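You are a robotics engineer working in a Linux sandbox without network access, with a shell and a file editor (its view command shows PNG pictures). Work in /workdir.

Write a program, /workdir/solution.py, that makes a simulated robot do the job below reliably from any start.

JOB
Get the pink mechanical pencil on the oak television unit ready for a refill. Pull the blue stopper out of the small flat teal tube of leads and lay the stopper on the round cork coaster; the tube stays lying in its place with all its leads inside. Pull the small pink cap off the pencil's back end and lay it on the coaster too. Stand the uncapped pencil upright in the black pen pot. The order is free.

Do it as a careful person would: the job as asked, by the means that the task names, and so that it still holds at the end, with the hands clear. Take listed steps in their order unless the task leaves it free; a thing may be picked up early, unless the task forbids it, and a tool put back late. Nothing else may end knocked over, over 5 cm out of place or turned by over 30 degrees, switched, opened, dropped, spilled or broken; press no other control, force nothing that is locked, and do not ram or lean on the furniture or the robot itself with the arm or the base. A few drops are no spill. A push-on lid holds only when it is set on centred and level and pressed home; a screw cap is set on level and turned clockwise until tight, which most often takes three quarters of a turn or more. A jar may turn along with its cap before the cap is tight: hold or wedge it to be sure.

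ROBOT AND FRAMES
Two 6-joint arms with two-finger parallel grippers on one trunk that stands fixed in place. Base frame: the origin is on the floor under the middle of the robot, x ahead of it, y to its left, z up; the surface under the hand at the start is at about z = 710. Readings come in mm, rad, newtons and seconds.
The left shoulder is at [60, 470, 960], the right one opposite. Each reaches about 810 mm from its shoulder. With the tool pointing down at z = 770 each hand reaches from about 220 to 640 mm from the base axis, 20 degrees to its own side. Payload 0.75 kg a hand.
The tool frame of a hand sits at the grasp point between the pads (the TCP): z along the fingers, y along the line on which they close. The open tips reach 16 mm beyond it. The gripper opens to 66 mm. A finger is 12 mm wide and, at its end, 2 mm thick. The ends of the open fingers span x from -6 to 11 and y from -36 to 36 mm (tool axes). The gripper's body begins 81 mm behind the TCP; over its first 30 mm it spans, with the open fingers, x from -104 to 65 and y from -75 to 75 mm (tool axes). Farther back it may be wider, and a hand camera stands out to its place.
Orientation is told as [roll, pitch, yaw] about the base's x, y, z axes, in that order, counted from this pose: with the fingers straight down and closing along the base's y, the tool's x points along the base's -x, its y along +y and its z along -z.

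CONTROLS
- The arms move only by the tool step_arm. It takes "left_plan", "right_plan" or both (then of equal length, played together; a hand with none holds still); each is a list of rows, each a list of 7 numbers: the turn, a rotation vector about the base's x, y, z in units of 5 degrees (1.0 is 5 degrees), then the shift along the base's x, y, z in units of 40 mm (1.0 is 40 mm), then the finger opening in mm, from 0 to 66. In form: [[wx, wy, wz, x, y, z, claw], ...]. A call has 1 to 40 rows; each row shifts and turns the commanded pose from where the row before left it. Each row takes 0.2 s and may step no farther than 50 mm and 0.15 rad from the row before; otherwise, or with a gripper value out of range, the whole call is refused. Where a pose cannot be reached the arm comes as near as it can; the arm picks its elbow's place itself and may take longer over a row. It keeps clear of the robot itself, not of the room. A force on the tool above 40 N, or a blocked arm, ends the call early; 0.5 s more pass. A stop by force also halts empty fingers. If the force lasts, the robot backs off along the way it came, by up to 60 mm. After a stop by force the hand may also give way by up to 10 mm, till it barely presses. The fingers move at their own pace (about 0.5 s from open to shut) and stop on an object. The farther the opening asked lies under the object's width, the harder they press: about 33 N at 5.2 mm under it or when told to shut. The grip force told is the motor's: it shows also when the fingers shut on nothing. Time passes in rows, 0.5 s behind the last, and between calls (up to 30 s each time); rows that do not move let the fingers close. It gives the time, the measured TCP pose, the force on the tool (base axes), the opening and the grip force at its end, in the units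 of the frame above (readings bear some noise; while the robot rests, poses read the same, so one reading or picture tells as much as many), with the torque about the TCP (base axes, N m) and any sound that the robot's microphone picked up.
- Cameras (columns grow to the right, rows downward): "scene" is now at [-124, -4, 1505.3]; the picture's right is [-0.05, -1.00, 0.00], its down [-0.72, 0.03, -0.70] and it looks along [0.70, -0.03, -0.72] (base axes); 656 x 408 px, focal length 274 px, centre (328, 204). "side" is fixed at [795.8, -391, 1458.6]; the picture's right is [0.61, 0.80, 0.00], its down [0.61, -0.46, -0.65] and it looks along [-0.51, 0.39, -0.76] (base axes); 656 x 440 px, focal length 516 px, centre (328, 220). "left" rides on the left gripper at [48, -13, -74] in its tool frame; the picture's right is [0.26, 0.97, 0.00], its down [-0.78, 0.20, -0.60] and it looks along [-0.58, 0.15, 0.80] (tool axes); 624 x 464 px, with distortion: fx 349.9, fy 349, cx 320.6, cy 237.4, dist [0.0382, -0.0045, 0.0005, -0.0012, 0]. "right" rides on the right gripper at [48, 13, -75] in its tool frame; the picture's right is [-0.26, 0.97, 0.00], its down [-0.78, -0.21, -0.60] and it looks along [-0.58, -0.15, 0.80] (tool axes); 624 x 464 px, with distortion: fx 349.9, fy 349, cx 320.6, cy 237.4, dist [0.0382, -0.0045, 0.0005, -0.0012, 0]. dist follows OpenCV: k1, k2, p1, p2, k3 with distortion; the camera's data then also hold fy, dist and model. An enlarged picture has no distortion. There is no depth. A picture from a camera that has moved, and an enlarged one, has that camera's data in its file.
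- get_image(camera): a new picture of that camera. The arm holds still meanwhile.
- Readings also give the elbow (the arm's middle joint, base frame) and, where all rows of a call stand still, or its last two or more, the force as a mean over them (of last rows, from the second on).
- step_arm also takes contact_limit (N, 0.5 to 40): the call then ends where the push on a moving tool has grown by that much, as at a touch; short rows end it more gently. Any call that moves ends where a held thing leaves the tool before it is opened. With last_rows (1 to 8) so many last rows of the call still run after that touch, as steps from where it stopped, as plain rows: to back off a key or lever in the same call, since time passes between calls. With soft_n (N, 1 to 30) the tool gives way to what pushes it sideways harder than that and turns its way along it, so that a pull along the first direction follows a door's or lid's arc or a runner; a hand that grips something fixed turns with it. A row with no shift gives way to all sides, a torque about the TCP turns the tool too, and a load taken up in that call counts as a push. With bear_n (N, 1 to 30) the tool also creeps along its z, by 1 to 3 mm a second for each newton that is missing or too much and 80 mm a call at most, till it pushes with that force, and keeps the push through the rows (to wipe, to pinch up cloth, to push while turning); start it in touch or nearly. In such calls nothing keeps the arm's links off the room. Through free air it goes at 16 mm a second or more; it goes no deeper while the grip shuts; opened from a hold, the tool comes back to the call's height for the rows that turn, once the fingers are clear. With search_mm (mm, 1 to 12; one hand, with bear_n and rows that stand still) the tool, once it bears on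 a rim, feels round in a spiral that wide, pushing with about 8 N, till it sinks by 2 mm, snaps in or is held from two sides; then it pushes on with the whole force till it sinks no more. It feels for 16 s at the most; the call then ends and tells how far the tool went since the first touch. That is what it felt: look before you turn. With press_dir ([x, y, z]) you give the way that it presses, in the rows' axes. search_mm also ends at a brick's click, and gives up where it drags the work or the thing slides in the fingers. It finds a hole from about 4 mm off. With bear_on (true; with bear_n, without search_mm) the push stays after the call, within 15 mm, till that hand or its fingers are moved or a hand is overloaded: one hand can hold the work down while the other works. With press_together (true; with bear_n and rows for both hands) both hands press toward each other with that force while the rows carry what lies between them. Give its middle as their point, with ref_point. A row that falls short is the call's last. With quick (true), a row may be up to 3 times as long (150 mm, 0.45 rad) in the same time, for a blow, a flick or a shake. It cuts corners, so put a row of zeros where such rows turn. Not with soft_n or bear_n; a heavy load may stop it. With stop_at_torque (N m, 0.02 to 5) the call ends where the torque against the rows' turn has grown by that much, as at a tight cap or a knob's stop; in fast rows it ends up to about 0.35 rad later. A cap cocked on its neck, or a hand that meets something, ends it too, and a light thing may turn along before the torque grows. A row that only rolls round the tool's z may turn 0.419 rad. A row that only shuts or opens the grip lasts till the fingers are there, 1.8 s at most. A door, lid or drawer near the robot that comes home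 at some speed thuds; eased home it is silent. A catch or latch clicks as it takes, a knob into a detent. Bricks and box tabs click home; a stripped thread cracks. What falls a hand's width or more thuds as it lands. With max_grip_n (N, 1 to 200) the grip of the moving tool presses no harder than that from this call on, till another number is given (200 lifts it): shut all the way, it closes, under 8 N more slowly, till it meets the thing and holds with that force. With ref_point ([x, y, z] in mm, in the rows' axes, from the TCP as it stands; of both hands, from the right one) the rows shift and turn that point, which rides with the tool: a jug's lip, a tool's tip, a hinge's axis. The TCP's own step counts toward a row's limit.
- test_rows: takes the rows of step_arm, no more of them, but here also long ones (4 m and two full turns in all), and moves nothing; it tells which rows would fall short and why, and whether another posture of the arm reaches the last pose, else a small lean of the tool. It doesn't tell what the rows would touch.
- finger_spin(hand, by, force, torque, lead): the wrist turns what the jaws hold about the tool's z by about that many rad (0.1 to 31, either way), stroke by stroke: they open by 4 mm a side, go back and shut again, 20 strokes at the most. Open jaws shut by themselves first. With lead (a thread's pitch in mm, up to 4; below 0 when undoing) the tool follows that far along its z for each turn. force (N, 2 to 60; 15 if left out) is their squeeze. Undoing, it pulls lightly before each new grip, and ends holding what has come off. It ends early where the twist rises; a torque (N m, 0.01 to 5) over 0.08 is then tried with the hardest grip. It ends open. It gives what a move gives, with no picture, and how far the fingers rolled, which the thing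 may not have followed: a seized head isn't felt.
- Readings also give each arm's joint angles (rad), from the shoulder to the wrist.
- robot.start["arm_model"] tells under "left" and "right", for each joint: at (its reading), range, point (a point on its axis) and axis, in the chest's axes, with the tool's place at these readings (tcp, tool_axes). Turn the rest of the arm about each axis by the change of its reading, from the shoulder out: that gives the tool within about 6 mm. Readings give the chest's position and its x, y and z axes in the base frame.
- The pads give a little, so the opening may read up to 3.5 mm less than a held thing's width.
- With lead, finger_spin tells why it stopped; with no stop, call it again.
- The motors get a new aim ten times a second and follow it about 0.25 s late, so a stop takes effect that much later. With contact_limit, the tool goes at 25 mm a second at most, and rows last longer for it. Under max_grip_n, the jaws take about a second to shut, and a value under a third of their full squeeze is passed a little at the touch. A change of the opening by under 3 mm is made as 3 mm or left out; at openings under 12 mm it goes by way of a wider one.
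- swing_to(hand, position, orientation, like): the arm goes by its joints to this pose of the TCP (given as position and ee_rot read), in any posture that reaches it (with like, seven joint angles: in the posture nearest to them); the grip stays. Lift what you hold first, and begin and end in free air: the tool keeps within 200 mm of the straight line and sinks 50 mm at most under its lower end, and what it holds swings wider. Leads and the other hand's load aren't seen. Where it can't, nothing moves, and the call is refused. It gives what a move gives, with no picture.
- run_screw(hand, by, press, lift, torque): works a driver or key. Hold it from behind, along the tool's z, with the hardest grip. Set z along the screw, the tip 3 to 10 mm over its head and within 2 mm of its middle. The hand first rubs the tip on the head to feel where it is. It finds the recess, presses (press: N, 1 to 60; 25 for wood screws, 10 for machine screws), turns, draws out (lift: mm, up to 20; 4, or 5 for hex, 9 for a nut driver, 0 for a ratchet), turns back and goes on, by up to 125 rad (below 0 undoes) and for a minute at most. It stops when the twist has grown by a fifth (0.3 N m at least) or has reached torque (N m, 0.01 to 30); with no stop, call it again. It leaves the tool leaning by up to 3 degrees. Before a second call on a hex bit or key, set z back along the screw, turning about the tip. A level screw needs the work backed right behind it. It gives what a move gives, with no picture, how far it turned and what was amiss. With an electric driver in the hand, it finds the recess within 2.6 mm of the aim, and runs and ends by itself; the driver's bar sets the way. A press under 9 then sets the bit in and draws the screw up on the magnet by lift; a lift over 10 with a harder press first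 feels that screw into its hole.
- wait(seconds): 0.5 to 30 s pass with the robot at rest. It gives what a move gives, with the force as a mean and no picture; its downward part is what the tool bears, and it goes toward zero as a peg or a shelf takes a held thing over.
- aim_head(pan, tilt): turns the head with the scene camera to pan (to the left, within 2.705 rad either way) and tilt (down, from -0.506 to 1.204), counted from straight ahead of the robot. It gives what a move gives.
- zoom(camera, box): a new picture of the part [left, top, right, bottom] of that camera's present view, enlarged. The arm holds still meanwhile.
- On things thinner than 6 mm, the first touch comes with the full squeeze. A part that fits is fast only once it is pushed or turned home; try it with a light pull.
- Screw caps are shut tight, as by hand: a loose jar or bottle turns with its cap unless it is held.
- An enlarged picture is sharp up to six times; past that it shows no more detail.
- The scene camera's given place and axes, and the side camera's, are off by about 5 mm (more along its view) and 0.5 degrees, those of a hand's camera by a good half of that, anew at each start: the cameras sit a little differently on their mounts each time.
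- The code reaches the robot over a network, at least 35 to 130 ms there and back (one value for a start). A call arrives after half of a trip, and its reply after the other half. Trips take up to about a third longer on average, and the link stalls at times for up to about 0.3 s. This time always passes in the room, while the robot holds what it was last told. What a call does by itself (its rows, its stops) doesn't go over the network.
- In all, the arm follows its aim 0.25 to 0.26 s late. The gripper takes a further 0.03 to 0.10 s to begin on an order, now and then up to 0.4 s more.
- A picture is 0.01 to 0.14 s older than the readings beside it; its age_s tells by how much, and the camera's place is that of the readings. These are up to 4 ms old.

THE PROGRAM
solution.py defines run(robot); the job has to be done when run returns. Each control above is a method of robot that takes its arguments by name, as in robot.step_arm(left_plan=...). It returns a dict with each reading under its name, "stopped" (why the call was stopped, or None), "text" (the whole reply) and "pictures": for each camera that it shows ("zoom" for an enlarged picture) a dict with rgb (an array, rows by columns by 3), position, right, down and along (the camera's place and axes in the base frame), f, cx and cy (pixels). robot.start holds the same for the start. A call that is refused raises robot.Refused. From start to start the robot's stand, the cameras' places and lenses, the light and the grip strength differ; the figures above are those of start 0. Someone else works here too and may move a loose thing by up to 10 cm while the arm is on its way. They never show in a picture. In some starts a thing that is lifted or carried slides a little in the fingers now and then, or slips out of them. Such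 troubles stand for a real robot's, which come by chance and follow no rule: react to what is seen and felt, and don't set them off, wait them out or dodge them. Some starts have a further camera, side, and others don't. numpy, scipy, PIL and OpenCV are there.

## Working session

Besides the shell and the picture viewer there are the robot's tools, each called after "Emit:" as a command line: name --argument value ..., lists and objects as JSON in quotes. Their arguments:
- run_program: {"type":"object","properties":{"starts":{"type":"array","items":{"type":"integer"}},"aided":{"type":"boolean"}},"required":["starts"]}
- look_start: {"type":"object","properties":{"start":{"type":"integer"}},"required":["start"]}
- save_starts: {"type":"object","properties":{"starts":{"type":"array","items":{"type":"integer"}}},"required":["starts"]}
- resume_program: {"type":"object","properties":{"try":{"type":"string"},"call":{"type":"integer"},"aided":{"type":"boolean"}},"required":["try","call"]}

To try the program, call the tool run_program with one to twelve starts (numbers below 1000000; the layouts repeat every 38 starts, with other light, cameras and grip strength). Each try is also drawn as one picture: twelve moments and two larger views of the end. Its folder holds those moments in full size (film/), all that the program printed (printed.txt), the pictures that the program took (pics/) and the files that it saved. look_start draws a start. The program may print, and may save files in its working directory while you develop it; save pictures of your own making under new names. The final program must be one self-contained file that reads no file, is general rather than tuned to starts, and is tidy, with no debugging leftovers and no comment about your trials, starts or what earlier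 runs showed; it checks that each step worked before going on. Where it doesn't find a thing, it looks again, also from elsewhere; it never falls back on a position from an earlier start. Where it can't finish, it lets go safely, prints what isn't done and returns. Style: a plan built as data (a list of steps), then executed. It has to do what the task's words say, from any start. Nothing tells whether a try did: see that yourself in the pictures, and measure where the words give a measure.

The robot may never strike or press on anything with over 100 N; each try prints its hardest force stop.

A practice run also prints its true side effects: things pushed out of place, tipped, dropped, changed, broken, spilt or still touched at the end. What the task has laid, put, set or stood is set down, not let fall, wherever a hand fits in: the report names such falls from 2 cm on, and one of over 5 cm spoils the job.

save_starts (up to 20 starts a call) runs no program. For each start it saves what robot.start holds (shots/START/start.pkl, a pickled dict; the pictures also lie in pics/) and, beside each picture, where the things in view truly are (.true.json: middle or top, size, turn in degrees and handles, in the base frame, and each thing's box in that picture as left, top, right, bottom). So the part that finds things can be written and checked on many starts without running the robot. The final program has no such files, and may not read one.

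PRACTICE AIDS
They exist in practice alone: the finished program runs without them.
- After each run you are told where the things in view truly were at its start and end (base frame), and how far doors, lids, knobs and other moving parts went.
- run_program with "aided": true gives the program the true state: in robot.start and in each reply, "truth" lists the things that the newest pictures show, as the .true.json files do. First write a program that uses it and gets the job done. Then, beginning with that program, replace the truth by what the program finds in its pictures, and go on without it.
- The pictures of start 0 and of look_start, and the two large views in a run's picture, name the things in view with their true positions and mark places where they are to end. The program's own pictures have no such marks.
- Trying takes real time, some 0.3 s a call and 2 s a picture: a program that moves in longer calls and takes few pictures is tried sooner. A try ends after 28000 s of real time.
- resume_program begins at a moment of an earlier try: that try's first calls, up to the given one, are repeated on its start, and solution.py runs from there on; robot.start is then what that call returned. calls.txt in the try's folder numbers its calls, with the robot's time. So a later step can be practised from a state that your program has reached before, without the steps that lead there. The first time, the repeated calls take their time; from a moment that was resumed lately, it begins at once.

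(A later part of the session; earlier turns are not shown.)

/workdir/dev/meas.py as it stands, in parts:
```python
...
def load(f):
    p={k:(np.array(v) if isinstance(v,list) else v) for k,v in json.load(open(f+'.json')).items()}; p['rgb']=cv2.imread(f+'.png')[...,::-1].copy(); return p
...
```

View /workdir/dev/o.png

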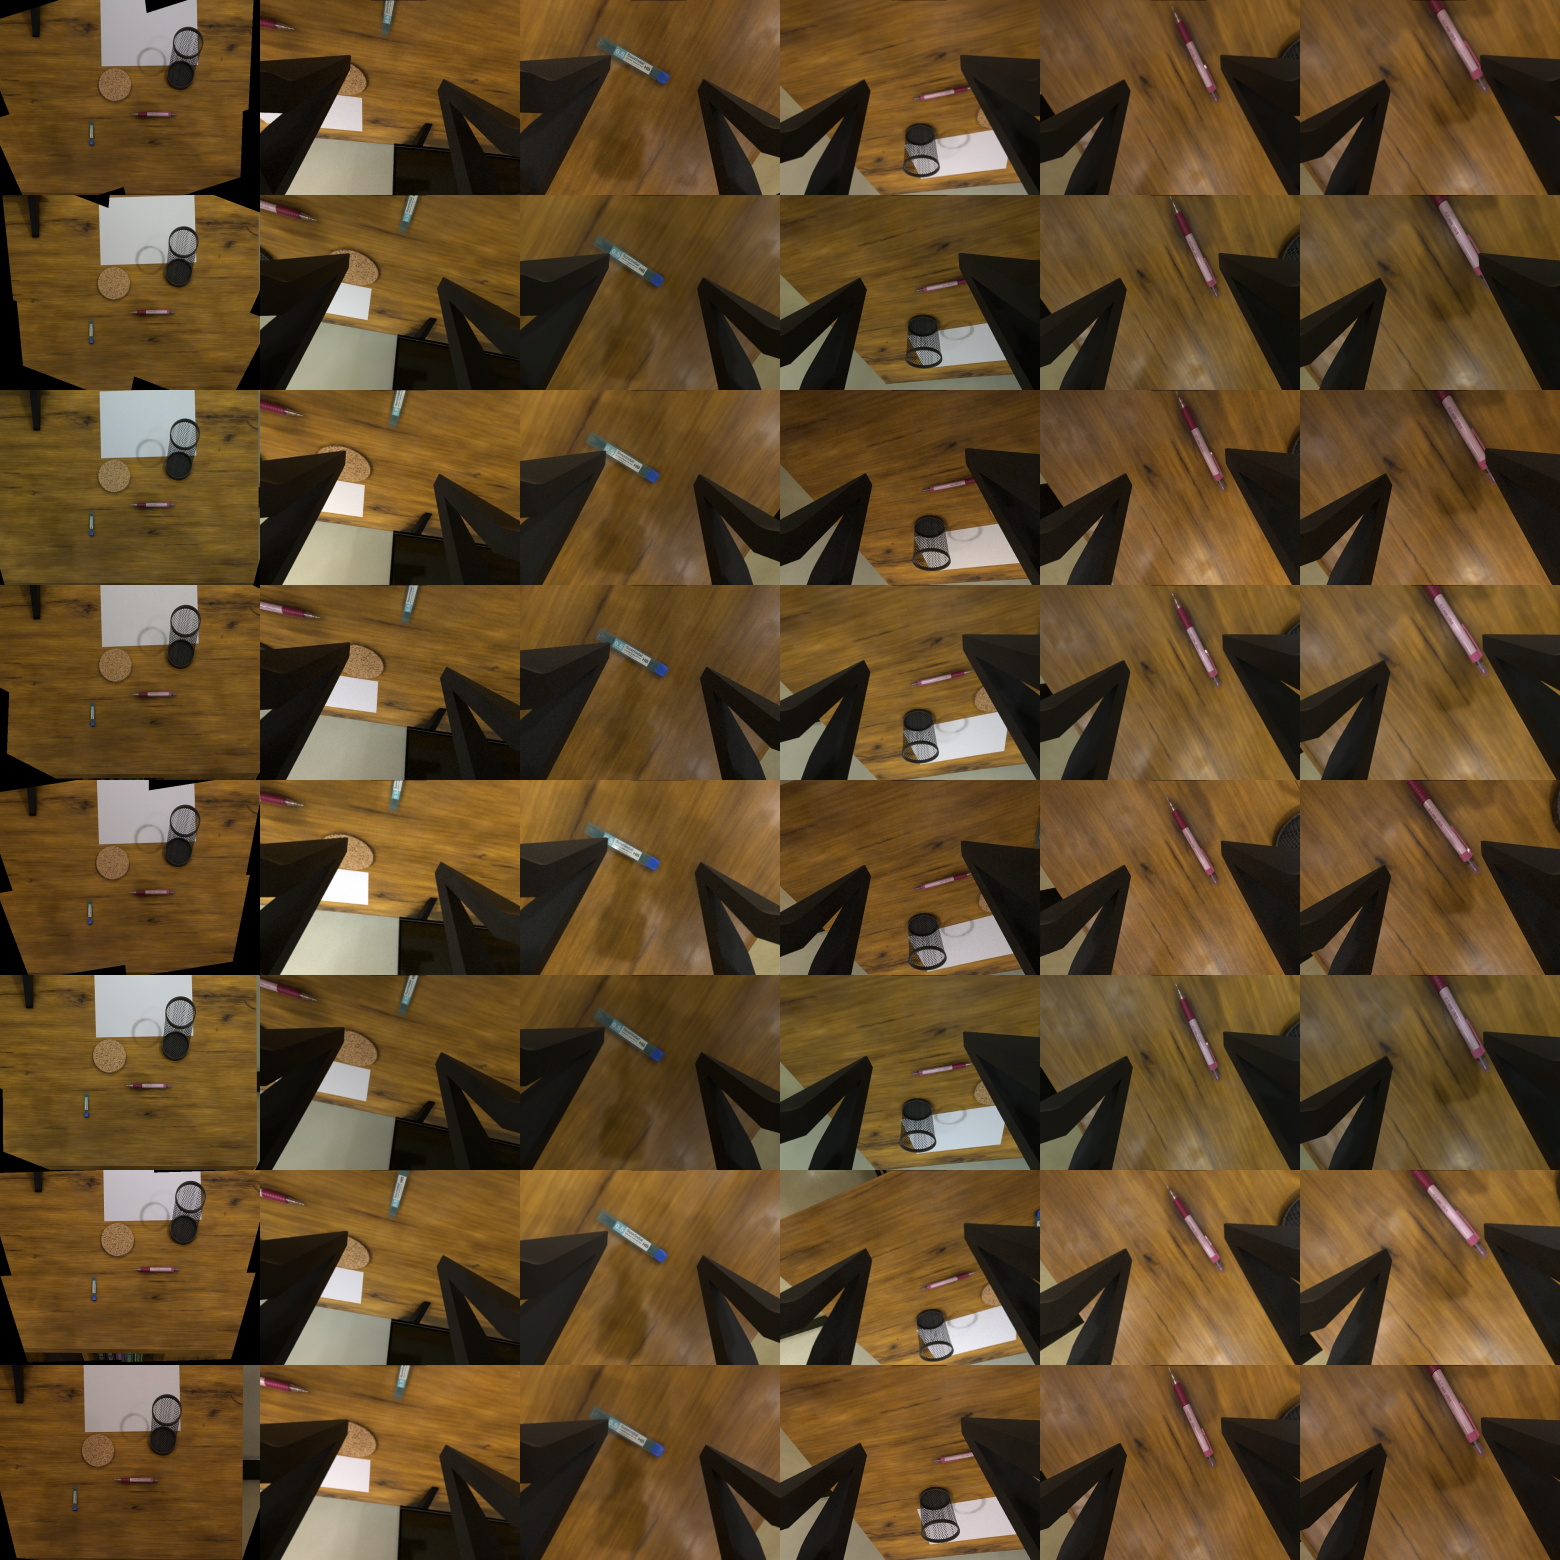

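```bash
cd /workdir; mkdir -p src; cat > src/a_head.py <<'E'
"""Get a mechanical pencil ready for a refill, with two soft arms that read their own pose only roughly.

The head camera maps the table top. Each hand finds its true pose by matching the wood grain in its own
camera against that map, and lines up on a thing by fitting the thing's outline just before it grips.
Lengths are in mm and angles in rad. Poses are 4 x 4 matrices in the frame of the map.
"""
from dataclasses import dataclass
from itertools import product

import cv2
import numpy as np
from scipy.spatial.transform import Rotation

TOP = 710.0
DEG = np.pi / 180


class Trouble(Exception):
    """A step did not work out; it may be tried again after a fresh look."""


# ---------------------------------------------------------------- poses

def shift(x=0.0, y=0.0, z=0.0):
    pose = np.eye(4)
    pose[:3, 3] = x, y, z
    return pose


def about_y(angle):
    c, s = np.cos(angle), np.sin(angle)
    return np.array([[c, 0, s, 0], [0, 1, 0, 0], [-s, 0, c, 0], [0, 0, 0, 1]])


def about_z(angle):
    c, s = np.cos(angle), np.sin(angle)
    return np.array([[c, -s, 0, 0], [s, c, 0, 0], [0, 0, 1, 0], [0, 0, 0, 1]])


def lying(x, y, heading=0.0, z=TOP):
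    return shift(x, y, z) @ about_z(heading)


def heading_of(pose):
    return np.arctan2(pose[1, 0], pose[0, 0])


def wrap(angle):
    return (angle + np.pi) % (2 * np.pi) - np.pi


def apply(pose, points):
    return np.asarray(points) @ pose[:3, :3].T + pose[:3, 3]


def nudged(pose, twist):
    """The pose shifted by twist[:3] and turned about its own origin by twist[3:], in base axes."""
    moved = pose.copy()
    moved[:3, :3] = Rotation.from_rotvec(twist[3:]).as_matrix() @ pose[:3, :3]
    moved[:3, 3] += twist[:3]
    return moved


def twist_between(start, end):
    return np.r_[end[:3, 3] - start[:3, 3], Rotation.from_matrix(end[:3, :3] @ start[:3, :3].T).as_rotvec()]


def distance(a, b):
    """Between the origins of two poses, seen from above."""
    return np.linalg.norm(a[:2, 3] - b[:2, 3])


norm, inverse = np.linalg.norm, np.linalg.inv


E
cat > src/b_things.py <<'E'
# ---------------------------------------------------------------- the things

def block(back, front, width, low, high):
    return np.array(list(product((back, front), (-width / 2, width / 2), (low, high))))


def rod(back, front, diameter, height):
    turn = np.arange(12) * np.pi / 6
    return np.array([(x, diameter / 2 * np.cos(a), height + diameter / 2 * np.sin(a))
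                     for x in (back, front) for a in turn])


def disc(radius, height):
    turn = np.arange(24) * np.pi / 12
    return np.array([(radius * np.cos(a), radius * np.sin(a), z) for z in (0, height) for a in turn])


@dataclass(frozen=True, eq=False)
class Thing:
    """Its origin is on the surface under its middle; x runs along it, toward the end that bears a cap."""
    name: str
    length: float
    width: float
    height: float
    parts: tuple = ()       # convex pieces as (colour, corners); the first one's colour is searched for
    seat: float = 0.0       # where along x the middle of its cap sits


TUBE = Thing("lead tube", 64.5, 11.5, 6.0, seat=37.8, parts=(
    ("teal", block(-32.2, -4.8, 11, 0, 6)), ("white", block(-4.8, 23.6, 9, 5.9, 6)),
    ("teal", block(23.6, 32.2, 11, 0, 6))))
STOPPER = Thing("stopper", 11.0, 11.5, 6.0, parts=(("blue", block(-5.4, 5.4, 11.4, 0.2, 5.8)),))
PENCIL = Thing("pencil", 128.0, 10.0, 11.0, seat=69.5, parts=(
    ("pink", rod(-16.5, 49, 9.3, 5.3)), ("red", rod(-44.5, -16.5, 10.7, 5.4)), ("red", rod(49, 58.5, 9.8, 5.2))))
CAP = Thing("pencil cap", 14.0, 7.5, 8.0, parts=(("pink", rod(-7, 6, 7.4, 4.6)),))
COASTER = Thing("coaster", 100.0, 100.0, 6.0, parts=(("cork", disc(50, 6)),))
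POT = Thing("pen pot", 80.0, 80.0, 98.0)


E
cat > src/c_vision.py <<'E'
# ---------------------------------------------------------------- seeing

MAP_X, MAP_Y = (260, 880), (-400, 400)      # the mapped part of the top, at 1 mm a cell


def blur(image, sigma):
    return cv2.GaussianBlur(image, (0, 0), sigma)


def ramp(value, low, high):
    return np.clip((value - low) / (high - low), 0, 1)


def shrunk(mask, size):
    return cv2.erode(mask.astype(np.uint8), np.ones((size, size), np.uint8)) > 0


def cells(xs, ys, z=TOP):
    return np.stack(np.broadcast_arrays(np.asarray(xs, float)[:, None], np.asarray(ys, float)[None], z), -1)


MAP_CELLS = cells(np.arange(*MAP_X), np.arange(*MAP_Y))


def woody(rgb):
    r, g, b = np.moveaxis(rgb.astype(np.float32), -1, 0)
    return (r > 1.08 * g) & (g > 1.3 * b) & (r > 45)


def red_gain(rgb):
    """The factor on red that brings oak, with or without glare on it, to a tint of zero."""
    r, g, b = rgb[woody(rgb)].astype(np.float32).T
    return float(np.median((1.76 * g - 0.76 * b) / r))


def colour_layers(rgb, gain):
    """For each colour, +1 where a pixel shows it, -1 where it doesn't, and 0 where the black robot hides it."""
    r, g, b = np.moveaxis(blur(rgb.astype(np.float32), 0.7), -1, 0)
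    oak = woody(rgb)
    r, level = r * gain, np.median(g[oak]) if oak.any() else 90.0
    r, g, b = r / level, g / level, b / level
    tint = (r - 1.76 * g + 0.76 * b) / (g + 0.12)
    pale = b / (g + 0.05)
    blue = ramp((b - np.maximum(r, g)) / (g + 0.3), 0.1, 0.3)
    warm = ramp(r - b, -0.05, 0.05) * ramp(r, 0.45, 0.6)
    red = ramp(tint, 0.6, 0.9) * warm
    pink = ramp(tint, 0.11, 0.2) * warm * ramp(pale, 0.6, 0.72) * (1 - red)
    teal = ramp(-tint, 0.1, 0.2) * ramp(g, 0.3, 0.42) * (1 - blue)
    plain = np.clip(1 - blue - red - pink - teal, 0, 1)
    white = plain * ramp(pale, 0.68, 0.8) * ramp(g, 0.85, 1.1)
    seen = np.maximum(ramp(r, 0.55, 0.75), 1 - plain)
    speckle = blur(np.abs(g - blur(g, 2.5)), 5) / blur(g, 5)
    cork = (ramp(blur(pale, 2), 0.44, 0.52) * ramp(blur(tint, 2), -0.02, 0.04) * ramp(speckle, 0.02, 0.035)
            * ramp(-blur(pale, 2), -0.85, -0.78) * seen)
    layers = {"blue": 2 * blue - seen, "red": 2 * red - seen, "pink": 2 * pink + red - seen,
              "teal": 2 * teal + 0.7 * white - seen, "white": 2 * white + 0.3 * teal - seen, "cork": 2 * cork - seen,
              "black": 1 - 2 * seen, "oak": plain * seen * (1 - white) * (1 - cork), "light": np.log(r + 0.1)}
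    return {name: layer.astype(np.float32) for name, layer in layers.items()}


class View:
    """A picture, its colours and the pose of its camera."""

    def __init__(self, picture, gain):
        self.picture = picture
        self.layers = colour_layers(picture["rgb"], gain)
        self.pose = np.eye(4)
        self.pose[:3] = np.column_stack([picture[key] for key in ("right", "down", "along", "position")])
        self.pose[:3, :3] = Rotation.from_matrix(self.pose[:3, :3]).as_matrix()

    def project(self, points):
        """Columns and rows of points; those beside or behind the camera land far outside the picture."""
        p = self.picture
        x, y, z = np.moveaxis(apply(inverse(self.pose), points), -1, 0)
        x, y = (np.clip(v / np.maximum(z, 1.0), -2, 2) for v in (x, y))
        if p.get("dist") is not None:
            k1, k2, p1, p2, _ = p["dist"]
            rr = x * x + y * y
            stretch = 1 + k1 * rr + k2 * rr * rr
            x, y = (x * stretch + 2 * p1 * x * y + p2 * (rr + 2 * x * x),
                    y * stretch + 2 * p2 * x * y + p1 * (rr + 2 * y * y))
        return ((p["cx"] - 0.5 + p["f"] * x).astype(np.float32),
                (p["cy"] - 0.5 + p.get("fy", p["f"]) * y).astype(np.float32))

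    def sample(self, points, *names):
        """The layers at a grid of points, and last a mask of the points that the picture shows."""
        u, v = self.project(points)
        rows, columns = self.picture["rgb"].shape[:2]
        shown = (u > 1) & (u < columns - 2) & (v > 1) & (v < rows - 2)
        return [cv2.remap(self.layers[name], u, v, cv2.INTER_LINEAR) * shown for name in names] + [shown]

    def match(self, parts, poses):
        """For each pose, the colour evidence within the parts' outlines, as a share of their area.

        The evidence is summed along each outline by Green's theorem, from running sums of the picture's rows.
        """
        total, area = np.zeros(len(poses)), 1e-6
        usual = poses[len(poses) // 2]
        for colour, corners in parts:
            key = "sum of " + colour
            if key not in self.layers:
                layer = self.layers[colour].copy()
                layer[[0, -1]] = 0
                self.layers[key] = np.cumsum(layer, axis=1) - layer / 2
            flat = np.column_stack(self.project(apply(usual, corners)))
            ring = corners[cv2.convexHull(flat, returnPoints=False)[:, 0]]
            area += cv2.contourArea(cv2.convexHull(flat))
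            outline = np.vstack([np.linspace(a, b, int(norm(b - a) / 1.2) + 1, endpoint=False)
                                 for a, b in zip(ring, np.roll(ring, -1, axis=0))])
            u, v = self.project(outline @ poses[:, :3, :3].transpose(0, 2, 1) + poses[:, None, :3, 3])
            sums = cv2.remap(self.layers[key], u, v, cv2.INTER_LINEAR, borderMode=cv2.BORDER_REPLICATE)
            total += (sums * (np.roll(v, -1, axis=1) - np.roll(v, 1, axis=1))).sum(axis=1) / 2
        return total / area

    def fit(self, parts, place, spans):
        """The pose place(a, b, c) that matches best, with a, b and c searched within their spans; and its match."""
        grid = np.array(list(product(np.linspace(-1, 1, 7), repeat=3)))
        best, spans = np.zeros(3), np.array(spans, float)
        for _ in range(5):
            tried = best + grid * spans
            matches = self.match(parts, np.array([place(*values) for values in tried]))
            pick = np.argmax(matches - 1e-4 * norm(grid, axis=1))
            best, spans = tried[pick], spans * 0.42
        return place(*best), matches[pick]

    def locate(self, parts, guess, span=8.0, turn=12 * DEG):
        """Fits a lying thing near a guess."""
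        return self.fit(parts, lambda x, y, a: guess @ shift(x, y) @ about_z(a), (span, span, turn))

    def blobs(self, colour, z):
        """Patches of a colour on the top, the largest first, as poses that point along them, with their areas."""
        layer, _ = self.sample(MAP_CELLS + (0, 0, z - TOP), colour)
        mask = (layer > 0.3).astype(np.uint8)
        count, labels = cv2.connectedComponents(cv2.morphologyEx(mask, cv2.MORPH_CLOSE, np.ones((5, 5), np.uint8)))
        sizes = np.bincount(labels[mask > 0], minlength=count)
        found = []
        for label in np.argsort(-sizes)[:4]:
            if sizes[label] >= 20:
                points = MAP_CELLS[labels == label][:, :2]
                long_way = np.linalg.eigh(np.cov(points.T))[1][:, 1]
                found.append(lying(*points.mean(axis=0), np.arctan2(long_way[1], long_way[0])))
        return found

    def search(self, parts):
        """Fits of a lying thing, anywhere in the picture, as (pose, match)."""
        colour, corners = parts[0]
        x, _, z = corners.mean(axis=0)
        return [self.locate(parts, blob @ about_z(turn) @ shift(-x), turn=20 * DEG)
                for blob in self.blobs(colour, TOP + z) for turn in (0, np.pi)]


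def grain(light, mask, sigma):
    """The brightness pattern of about this size, from the masked cells alone."""
    weight = mask.astype(np.float32)
    fine, coarse = (blur(light * weight, s) / (blur(weight, s) + 1e-4) for s in (sigma, 4 * sigma))
    return fine - coarse


class TableMap:
    """The top seen from above, put together from the head camera's views."""

    def __init__(self, views):
        self.views = views
        self.light, self.oak, self.cork, self.black, self.shown = self.merged(TOP, "light", "oak", "cork", "black")

    def merged(self, z, *names):
        samples = [view.sample(MAP_CELLS + (0, 0, z - TOP), *names) for view in self.views]
        weights = [cv2.distanceTransform(sample[-1].astype(np.uint8), cv2.DIST_L2, 3) for sample in samples]
        total = sum(weights)
        return [sum(sample[i] * weight for sample, weight in zip(samples, weights)) / np.maximum(total, 1e-3)
                for i in range(len(names))] + [total > 0]

    @staticmethod
    def ringed(layer, inner, outer):
        """At each cell, the layer's mean over a ring around it."""
        radius = np.hypot(*np.mgrid[-outer:outer + 1, -outer:outer + 1])
        ring = ((radius >= inner) & (radius <= outer)).astype(np.float32)
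        return cv2.filter2D(layer, -1, ring / ring.sum(), borderType=cv2.BORDER_CONSTANT)

    @staticmethod
    def peak(score):
        cell = np.unravel_index(np.argmax(score), score.shape)
        return lying(*MAP_CELLS[cell][:2]), score[cell]

    def find_coaster(self):
        cork, _ = self.merged(TOP + 5, "cork")
        return self.peak((self.ringed(cork, 0, 49) - self.ringed(cork, 53, 62)) / 2)

    def find_pot(self):
        """A black floor under a black rim that stands out from what lies on both sides of it."""
        light, _ = self.merged(TOP + POT.height - 2, "light")
        rim = np.minimum(self.ringed(light, 30, 34), self.ringed(light, 43, 46)) - self.ringed(light, 37, 40)
        return self.peak(np.clip(self.ringed(self.black, 0, 38), 0, 1) * rim)

    def align(self, view, tip, sigmas):
        """Moves a hand's view until its grain matches the map's.

        Gives the fingertip pose that goes with it, the match, and the covariance of that pose.
        """
        mount = inverse(tip) @ view.pose
        eye = view.pose[:3, 3]
        near = norm(MAP_CELLS[::4, ::4] - eye, axis=2) < min(3.0 * (eye[2] - TOP), 420)
        rows, columns = np.nonzero(view.sample(MAP_CELLS[::4, ::4])[0] & near)
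        if len(rows) < 150:
            return tip, 0.0, None
        window = np.s_[4 * rows.min():4 * rows.max(), 4 * columns.min():4 * columns.max()]
        near = norm(MAP_CELLS[window] - eye, axis=2) < min(3.0 * (eye[2] - TOP), 420)
        for sigma in sigmas:
            step = 2 if sigma > 2 else 1
            points, mapped, usable, bare = (a[window][::step, ::step] for a in (
                MAP_CELLS, self.light, self.shown & (self.black < 0), self.oak > 0.6))
            for _ in range(5):
                light, oak, black, shown = view.sample(points, "light", "oak", "black")
                mask = shown & usable & near[::step, ::step] & (black < 0)
                mask = shrunk(mask if sigma > 3 else mask & bare & (oak > 0.6), 5)
                inner = shrunk(mask, 3)
                if inner.sum() * step ** 2 < 1500:
                    return tip, 0.0, None
                here, there = grain(light, mask, sigma / step), grain(mapped, mask, sigma / step)
                here *= there[inner].std() / here[inner].std()
                gx, gy = (slope[inner] for slope in np.gradient((here + there) / 2, step))
                ray = points[inner] - view.pose[:3, 3]
                slope = np.column_stack([gx, gy, -(gx * ray[:, 0] + gy * ray[:, 1]) / ray[:, 2]])
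                jacobian = np.hstack([slope, np.cross(points[inner] - tip[:3, 3], slope)])
                error = (here - there)[inner]
                weight = 1 / (1 + (error / (2 * error.std())) ** 2)
                normal = jacobian.T @ (jacobian * weight[:, None])
                damping = np.diag([1, 1, 1, 1e4, 1e4, 1e4]) * np.trace(normal[:3, :3]) * (1e-3 if sigma > 3 else 1e-5)
                tip = nudged(tip, np.linalg.solve(normal + damping, jacobian.T @ (error * weight)))
                view.pose = tip @ mount
        return tip, np.corrcoef(here[inner], there[inner])[0, 1], 150 * error.var() * inverse(normal + damping)


def fingertip_mount(views, mount, opening):
    """The camera's pose against the fingertips, corrected by where the fingers' corners show in these views."""
    xs, ys = np.arange(-12, 20, 0.1), np.arange(-9, 9, 0.1)
    corners, aims = [], []
    for side in (-1, 1):
        points = cells(xs, side * (opening / 2 + ys), 0.0)
        lights = []
        for view in views:
            view.pose = mount
            lights.append(np.exp(view.sample(points, "light")[0]))
        light = np.median(lights, axis=0)
        finger = light < (np.percentile(light, 5) + np.median(light[:, :20])) / 2
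        _, labels, stats, _ = cv2.connectedComponentsWithStats(finger.astype(np.uint8))
        finger = labels == 1 + np.argmax(stats[1:, cv2.CC_STAT_AREA])
        top = np.nonzero(finger.sum(axis=1) > 8)[0].max()
        inner = np.median(np.argmax(finger[max(top - 70, 0):max(top - 20, 1)], axis=1))
        corners.append((xs[top], side * (opening / 2 + ys[int(inner)]), 0.0))
        aims.append((4.8, side * opening / 2, 0.0))
    corners, aims, eye = np.array(corners), np.array(aims), mount[:3, 3]
    scale = opening / norm(corners[1] - corners[0])
    return shift(*(aims.mean(axis=0) - scale * (corners.mean(axis=0) - eye) - eye)) @ mount


E
cat > dev/tv.py <<'E'
import sys,pickle,time
exec(open('src/a_head.py').read()+open('src/b_things.py').read()+open('src/c_vision.py').read())
np.set_printoptions(linewidth=200,suppress=True,precision=1)
def paint(v):
    L=v.layers; o=np.zeros(L['blue'].shape+(3,),np.float32)
    o+=(L['oak'][...,None]*[90,70,40]).astype(np.float32)
    for k,c in dict(blue=(0,0,255),red=(255,0,0),pink=(255,150,255),teal=(0,200,160),white=(255,255,255),cork=(255,220,0)).items(): o+=np.clip(L[k],0,1)[...,None]*np.float32(c)
    return np.clip(o,0,255).astype(np.uint8)
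def xyh(p): return np.r_[p[:2,3],heading_of(p)/DEG]
def readpose(last,h):
    T=np.eye(4); T[:3,:3]=Rotation.from_euler('xyz',last[h+'_ee_rot']).as_matrix()@np.diag([-1,1,-1]); T[:3,3]=last[h+'_position']; return T
def capped(b,c): return b.parts+tuple((k,x+(b.seat,0,0)) for k,x in c.parts)
if __name__=='__main__':
  rows=[]
  for n in (3,7,11,28,31,34,6,13):
    L=pickle.load(open(f'runs/008_start{n}/log.pkl','rb'))
    Z=[e['r']['pictures']['zoom'] for e in L['log'] if e['kind']=='zoom']; g=red_gain(np.vstack([z['rgb'] for z in Z]))
    t=time.time(); M=TableMap([View(z,g) for z in Z]); c,cs=M.find_coaster(); p,ps=M.find_pot()
    F={th.name:max((f for v in M.views for f in v.search(parts)),key=lambda f:f[1]) for th,parts in((TUBE,capped(TUBE,STOPPER)),(PENCIL,capped(PENCIL,CAP)))}
    print(n,'gain %.2f'%g,'coaster',c[:2,3],'%.2f'%cs,'pot',p[:2,3],'%.2f'%ps,[(xyh(a).round(1).tolist(),round(float(b),2)) for a,b in F.values()],'%.1fs'%(time.time()-t))
    ims=[paint(M.views[3])]
    for h,th,cp in(('left',TUBE,STOPPER),('right',PENCIL,CAP)):
        E=[e for e in L['log'] if e['kind']=='pic' and e['cam']==h]; g=red_gain(E[0]['r']['pictures'][h]['rgb'])
        V=[View(e['r']['pictures'][h],g) for e in E]; tips=[readpose(e['last'],h)@shift(3.3,0,16) for e in E]
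        m0=inverse(tips[0])@V[0].pose; m=fingertip_mount(V,m0,66); out=''
        for v,tp in zip(V,tips):
            t=time.time(); v.pose=tp@m; a,cc,cov=M.align(v,tp,(8,5,2.5,1.5,1))
            f=v.locate(capped(th,cp),F[th.name][0]); out+=' | cc %.2f'%cc+(' sd %.1f %.2f'%(np.sqrt(np.diag(cov)[:3].max()),np.sqrt(np.diag(cov)[3:].max())/DEG) if cov is not None else '')+' %s %.2f'%(xyh(inverse(F[th.name][0])@f[0]),f[1])
        print('   ',h[0],(m-m0)[:3,3],out)
        ims+=[paint(v) for v in V[1:]]
    rows.append(np.hstack([cv2.resize(i,(312,200),interpolation=cv2.INTER_AREA) for i in ims]))
  cv2.imwrite('dev/o.png',np.vstack(rows)[...,::-1])
E
python3 dev/tv.py
```

```text
3 gain 1.01 coaster [603.  46.] 0.95 pot [ 631. -154.] 0.96 [([465.1, 117.4, 179.8], 0.36), ([513.1, -68.5, -90.5], 0.86)] 1.4s
    l [ 0.1 -1.9 -2.8]  | cc 0.94 sd 0.3 0.07 [ 0.1  0.3 -0.3] 0.52 | cc 0.93 sd 0.3 0.06 [ 5.3  0.  -0.1] 0.29 | cc 0.82 sd 0.4 0.24 [ 1.1  0.4 -0.7] 0.61
    r [-0.3  0.1 -0.4]  | cc 0.97 sd 0.3 0.05 [-0.3  0.   0.3] 0.81 | cc 0.96 sd 0.2 0.06 [-0.1 -0.3  0.2] 0.82 | cc 0.90 sd 0.4 0.18 [-0.3 -0.2 -0.1] 0.77
7 gain 1.06 coaster [592.  48.] 0.95 pot [ 622. -149.] 1.00 [([454.5, 118.1, -179.8], 0.43), ([504.5, -65.4, -89.2], 0.85)] 1.3s
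    l [ 1.7 -1.9 -0.3]  | cc 0.97 sd 0.2 0.05 [-0.1  0.1  0.2] 0.49 | cc 0.96 sd 0.2 0.04 [2.1 0.6 3.8] 0.39 | cc 0.89 sd 0.4 0.22 [0.8 0.1 0.4] 0.62
    r [-0.4  1.5  3.3]  | cc 0.96 sd 0.2 0.05 [-0.5  0.2 -0. ] 0.73 | cc 0.96 sd 0.2 0.06 [-0.7  0.  -0.3] 0.81 | cc 0.89 sd 0.4 0.22 [-0.7  0.  -0.4] 0.65
11 gain 1.12 coaster [600.  48.] 0.92 pot [ 627. -148.] 0.98 [([461.9, 117.7, -179.0], 0.34), ([511.2, -64.5, -89.5], 0.82)] 1.7s
    l [ 3.6  0.5 -0.3]  | cc 0.94 sd 0.3 0.06 [-0.7  0.6 -1.2] 0.50 | cc 0.94 sd 0.3 0.05 [ 0.7  1.1 -4.8] 0.34 | cc 0.84 sd 0.4 0.26 [ 0.3  0.5 -0.8] 0.58
    r [ 0.4 -2.2  3.7]  | cc 0.93 sd 0.3 0.06 [-0.1  0.3  0.3] 0.72 | cc 0.94 sd 0.2 0.07 [-0.1  0.2 -0.1] 0.78 | cc 0.84 sd 0.5 0.24 [-0.6 -0.3  1.5] 0.64
28 gain 1.04 coaster [617.  44.] 0.94 pot [ 648. -155.] 0.85 [([476.8, 113.9, -179.4], 0.4), ([528.6, -70.5, -89.1], 0.85)] 1.4s
    l [ 0.  -2.4  2. ]  | cc 0.91 sd 0.4 0.08 [ 0.2  0.6 -0.1] 0.46 | cc 0.92 sd 0.3 0.06 [ 3.9  0.9 -1.3] 0.34 | cc 0.85 sd 0.4 0.26 [ 1.   0.1 -0. ] 0.58
    r [-2.9 -1.9 -0.4]  | cc 0.95 sd 0.3 0.06 [-0.5  0.1  0. ] 0.83 | cc 0.94 sd 0.2 0.07 [-0.9 -0.1 -0.1] 0.85 | cc 0.90 sd 0.4 0.18 [-1.6  0.  -0.3] 0.74
31 gain 1.00 coaster [609.  53.] 0.96 pot [ 640. -148.] 0.83 [([467.6, 122.3, -179.4], 0.42), ([519.5, -63.2, -89.3], 0.86)] 1.4s
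    l [ 2.1 -0.6 -1.7]  | cc 0.92 sd 0.4 0.08 [-0.2  0.5 -0.4] 0.47 | cc 0.92 sd 0.3 0.07 [ 0.7  1.2 -0.5] 0.24 | cc 0.83 sd 0.4 0.25 [ 0.6  0.5 -0.3] 0.56
    r [ 1.8 -0.1  1.7]  | cc 0.94 sd 0.3 0.06 [-0.5  0.1  0. ] 0.84 | cc 0.93 sd 0.2 0.07 [-0.6 -0.1 -0.2] 0.85 | cc 0.90 sd 0.4 0.18 [-1.7  0.1 -0.6] 0.85
34 gain 1.08 coaster [614.  62.] 0.94 pot [ 644. -140.] 0.81 [([474.0, 133.0, -179.5], 0.42), ([523.6, -54.0, -90.0], 0.89)] 1.7s
    l [-2.   1.5  0.3]  | cc 0.96 sd 0.3 0.06 [ 0.3  0.4 -0.5] 0.49 | cc 0.94 sd 0.3 0.06 [2.6 0.3 4.2] 0.41 | cc 0.86 sd 0.4 0.23 [ 1.   0.7 -0.7] 0.65
    r [-0.1 -2.1  0.4]  | cc 0.98 sd 0.2 0.04 [ 0.   0.  -0.1] 0.86 | cc 0.96 sd 0.2 0.05 [ 0.2 -0.1  0. ] 0.86 | cc 0.90 sd 0.4 0.19 [-0.8 -0.3  1.1] 0.77
6 gain 0.99 coaster [649.  37.] 0.96 pot [ 678. -164.] 0.82 [([509.9, 109.4, 179.8], 0.42), ([558.7, -77.4, -90.1], 0.89)] 1.5s
    l [ 3.2 -1.1  2.3]  | cc 0.95 sd 0.3 0.05 [-0.1  0.1 -0.1] 0.40 | cc 0.94 sd 0.3 0.05 [ 5.5  0.7 -0.2] 0.37 | cc 0.82 sd 0.5 0.26 [ 1.1  0.  -0.2] 0.58
    r [-1.3 -2.6  1.1]  | cc 0.06 sd 1.6 0.35 [-7.7 -1.2 16.5] 0.64 | cc 0.94 sd 0.2 0.06 [-0.6 -0.2  0. ] 0.83 | cc 0.44 sd 1.3 0.62 [-0.   4.6 -0.8] 0.72
13 gain 0.97 coaster [601.  97.] 0.96 pot [ 627. -101.] 0.95 [([463.1, 167.8, -179.8], 0.41), ([511.0, -15.9, -90.0], 0.86)] 1.4s
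    l [-1.7 -1.2  1.5]  | cc 0.92 sd 0.3 0.07 [-0.2  0.3 -0.5] 0.40 | cc 0.91 sd 0.4 0.08 [0.1 0.9 0.1] 0.29 | cc 0.83 sd 0.5 0.27 [ 0.9  0.3 -0.4] 0.53
    r [-3.4  0.7  3.4]  | cc 0.94 sd 0.3 0.05 [-1.7 -0.1  0.2] 0.55 | cc 0.94 sd 0.2 0.07 [-0.8 -0.1 -0.2] 0.81 | cc 0.89 sd 0.4 0.20 [-1.6 -0.4  0.7] 0.69
```

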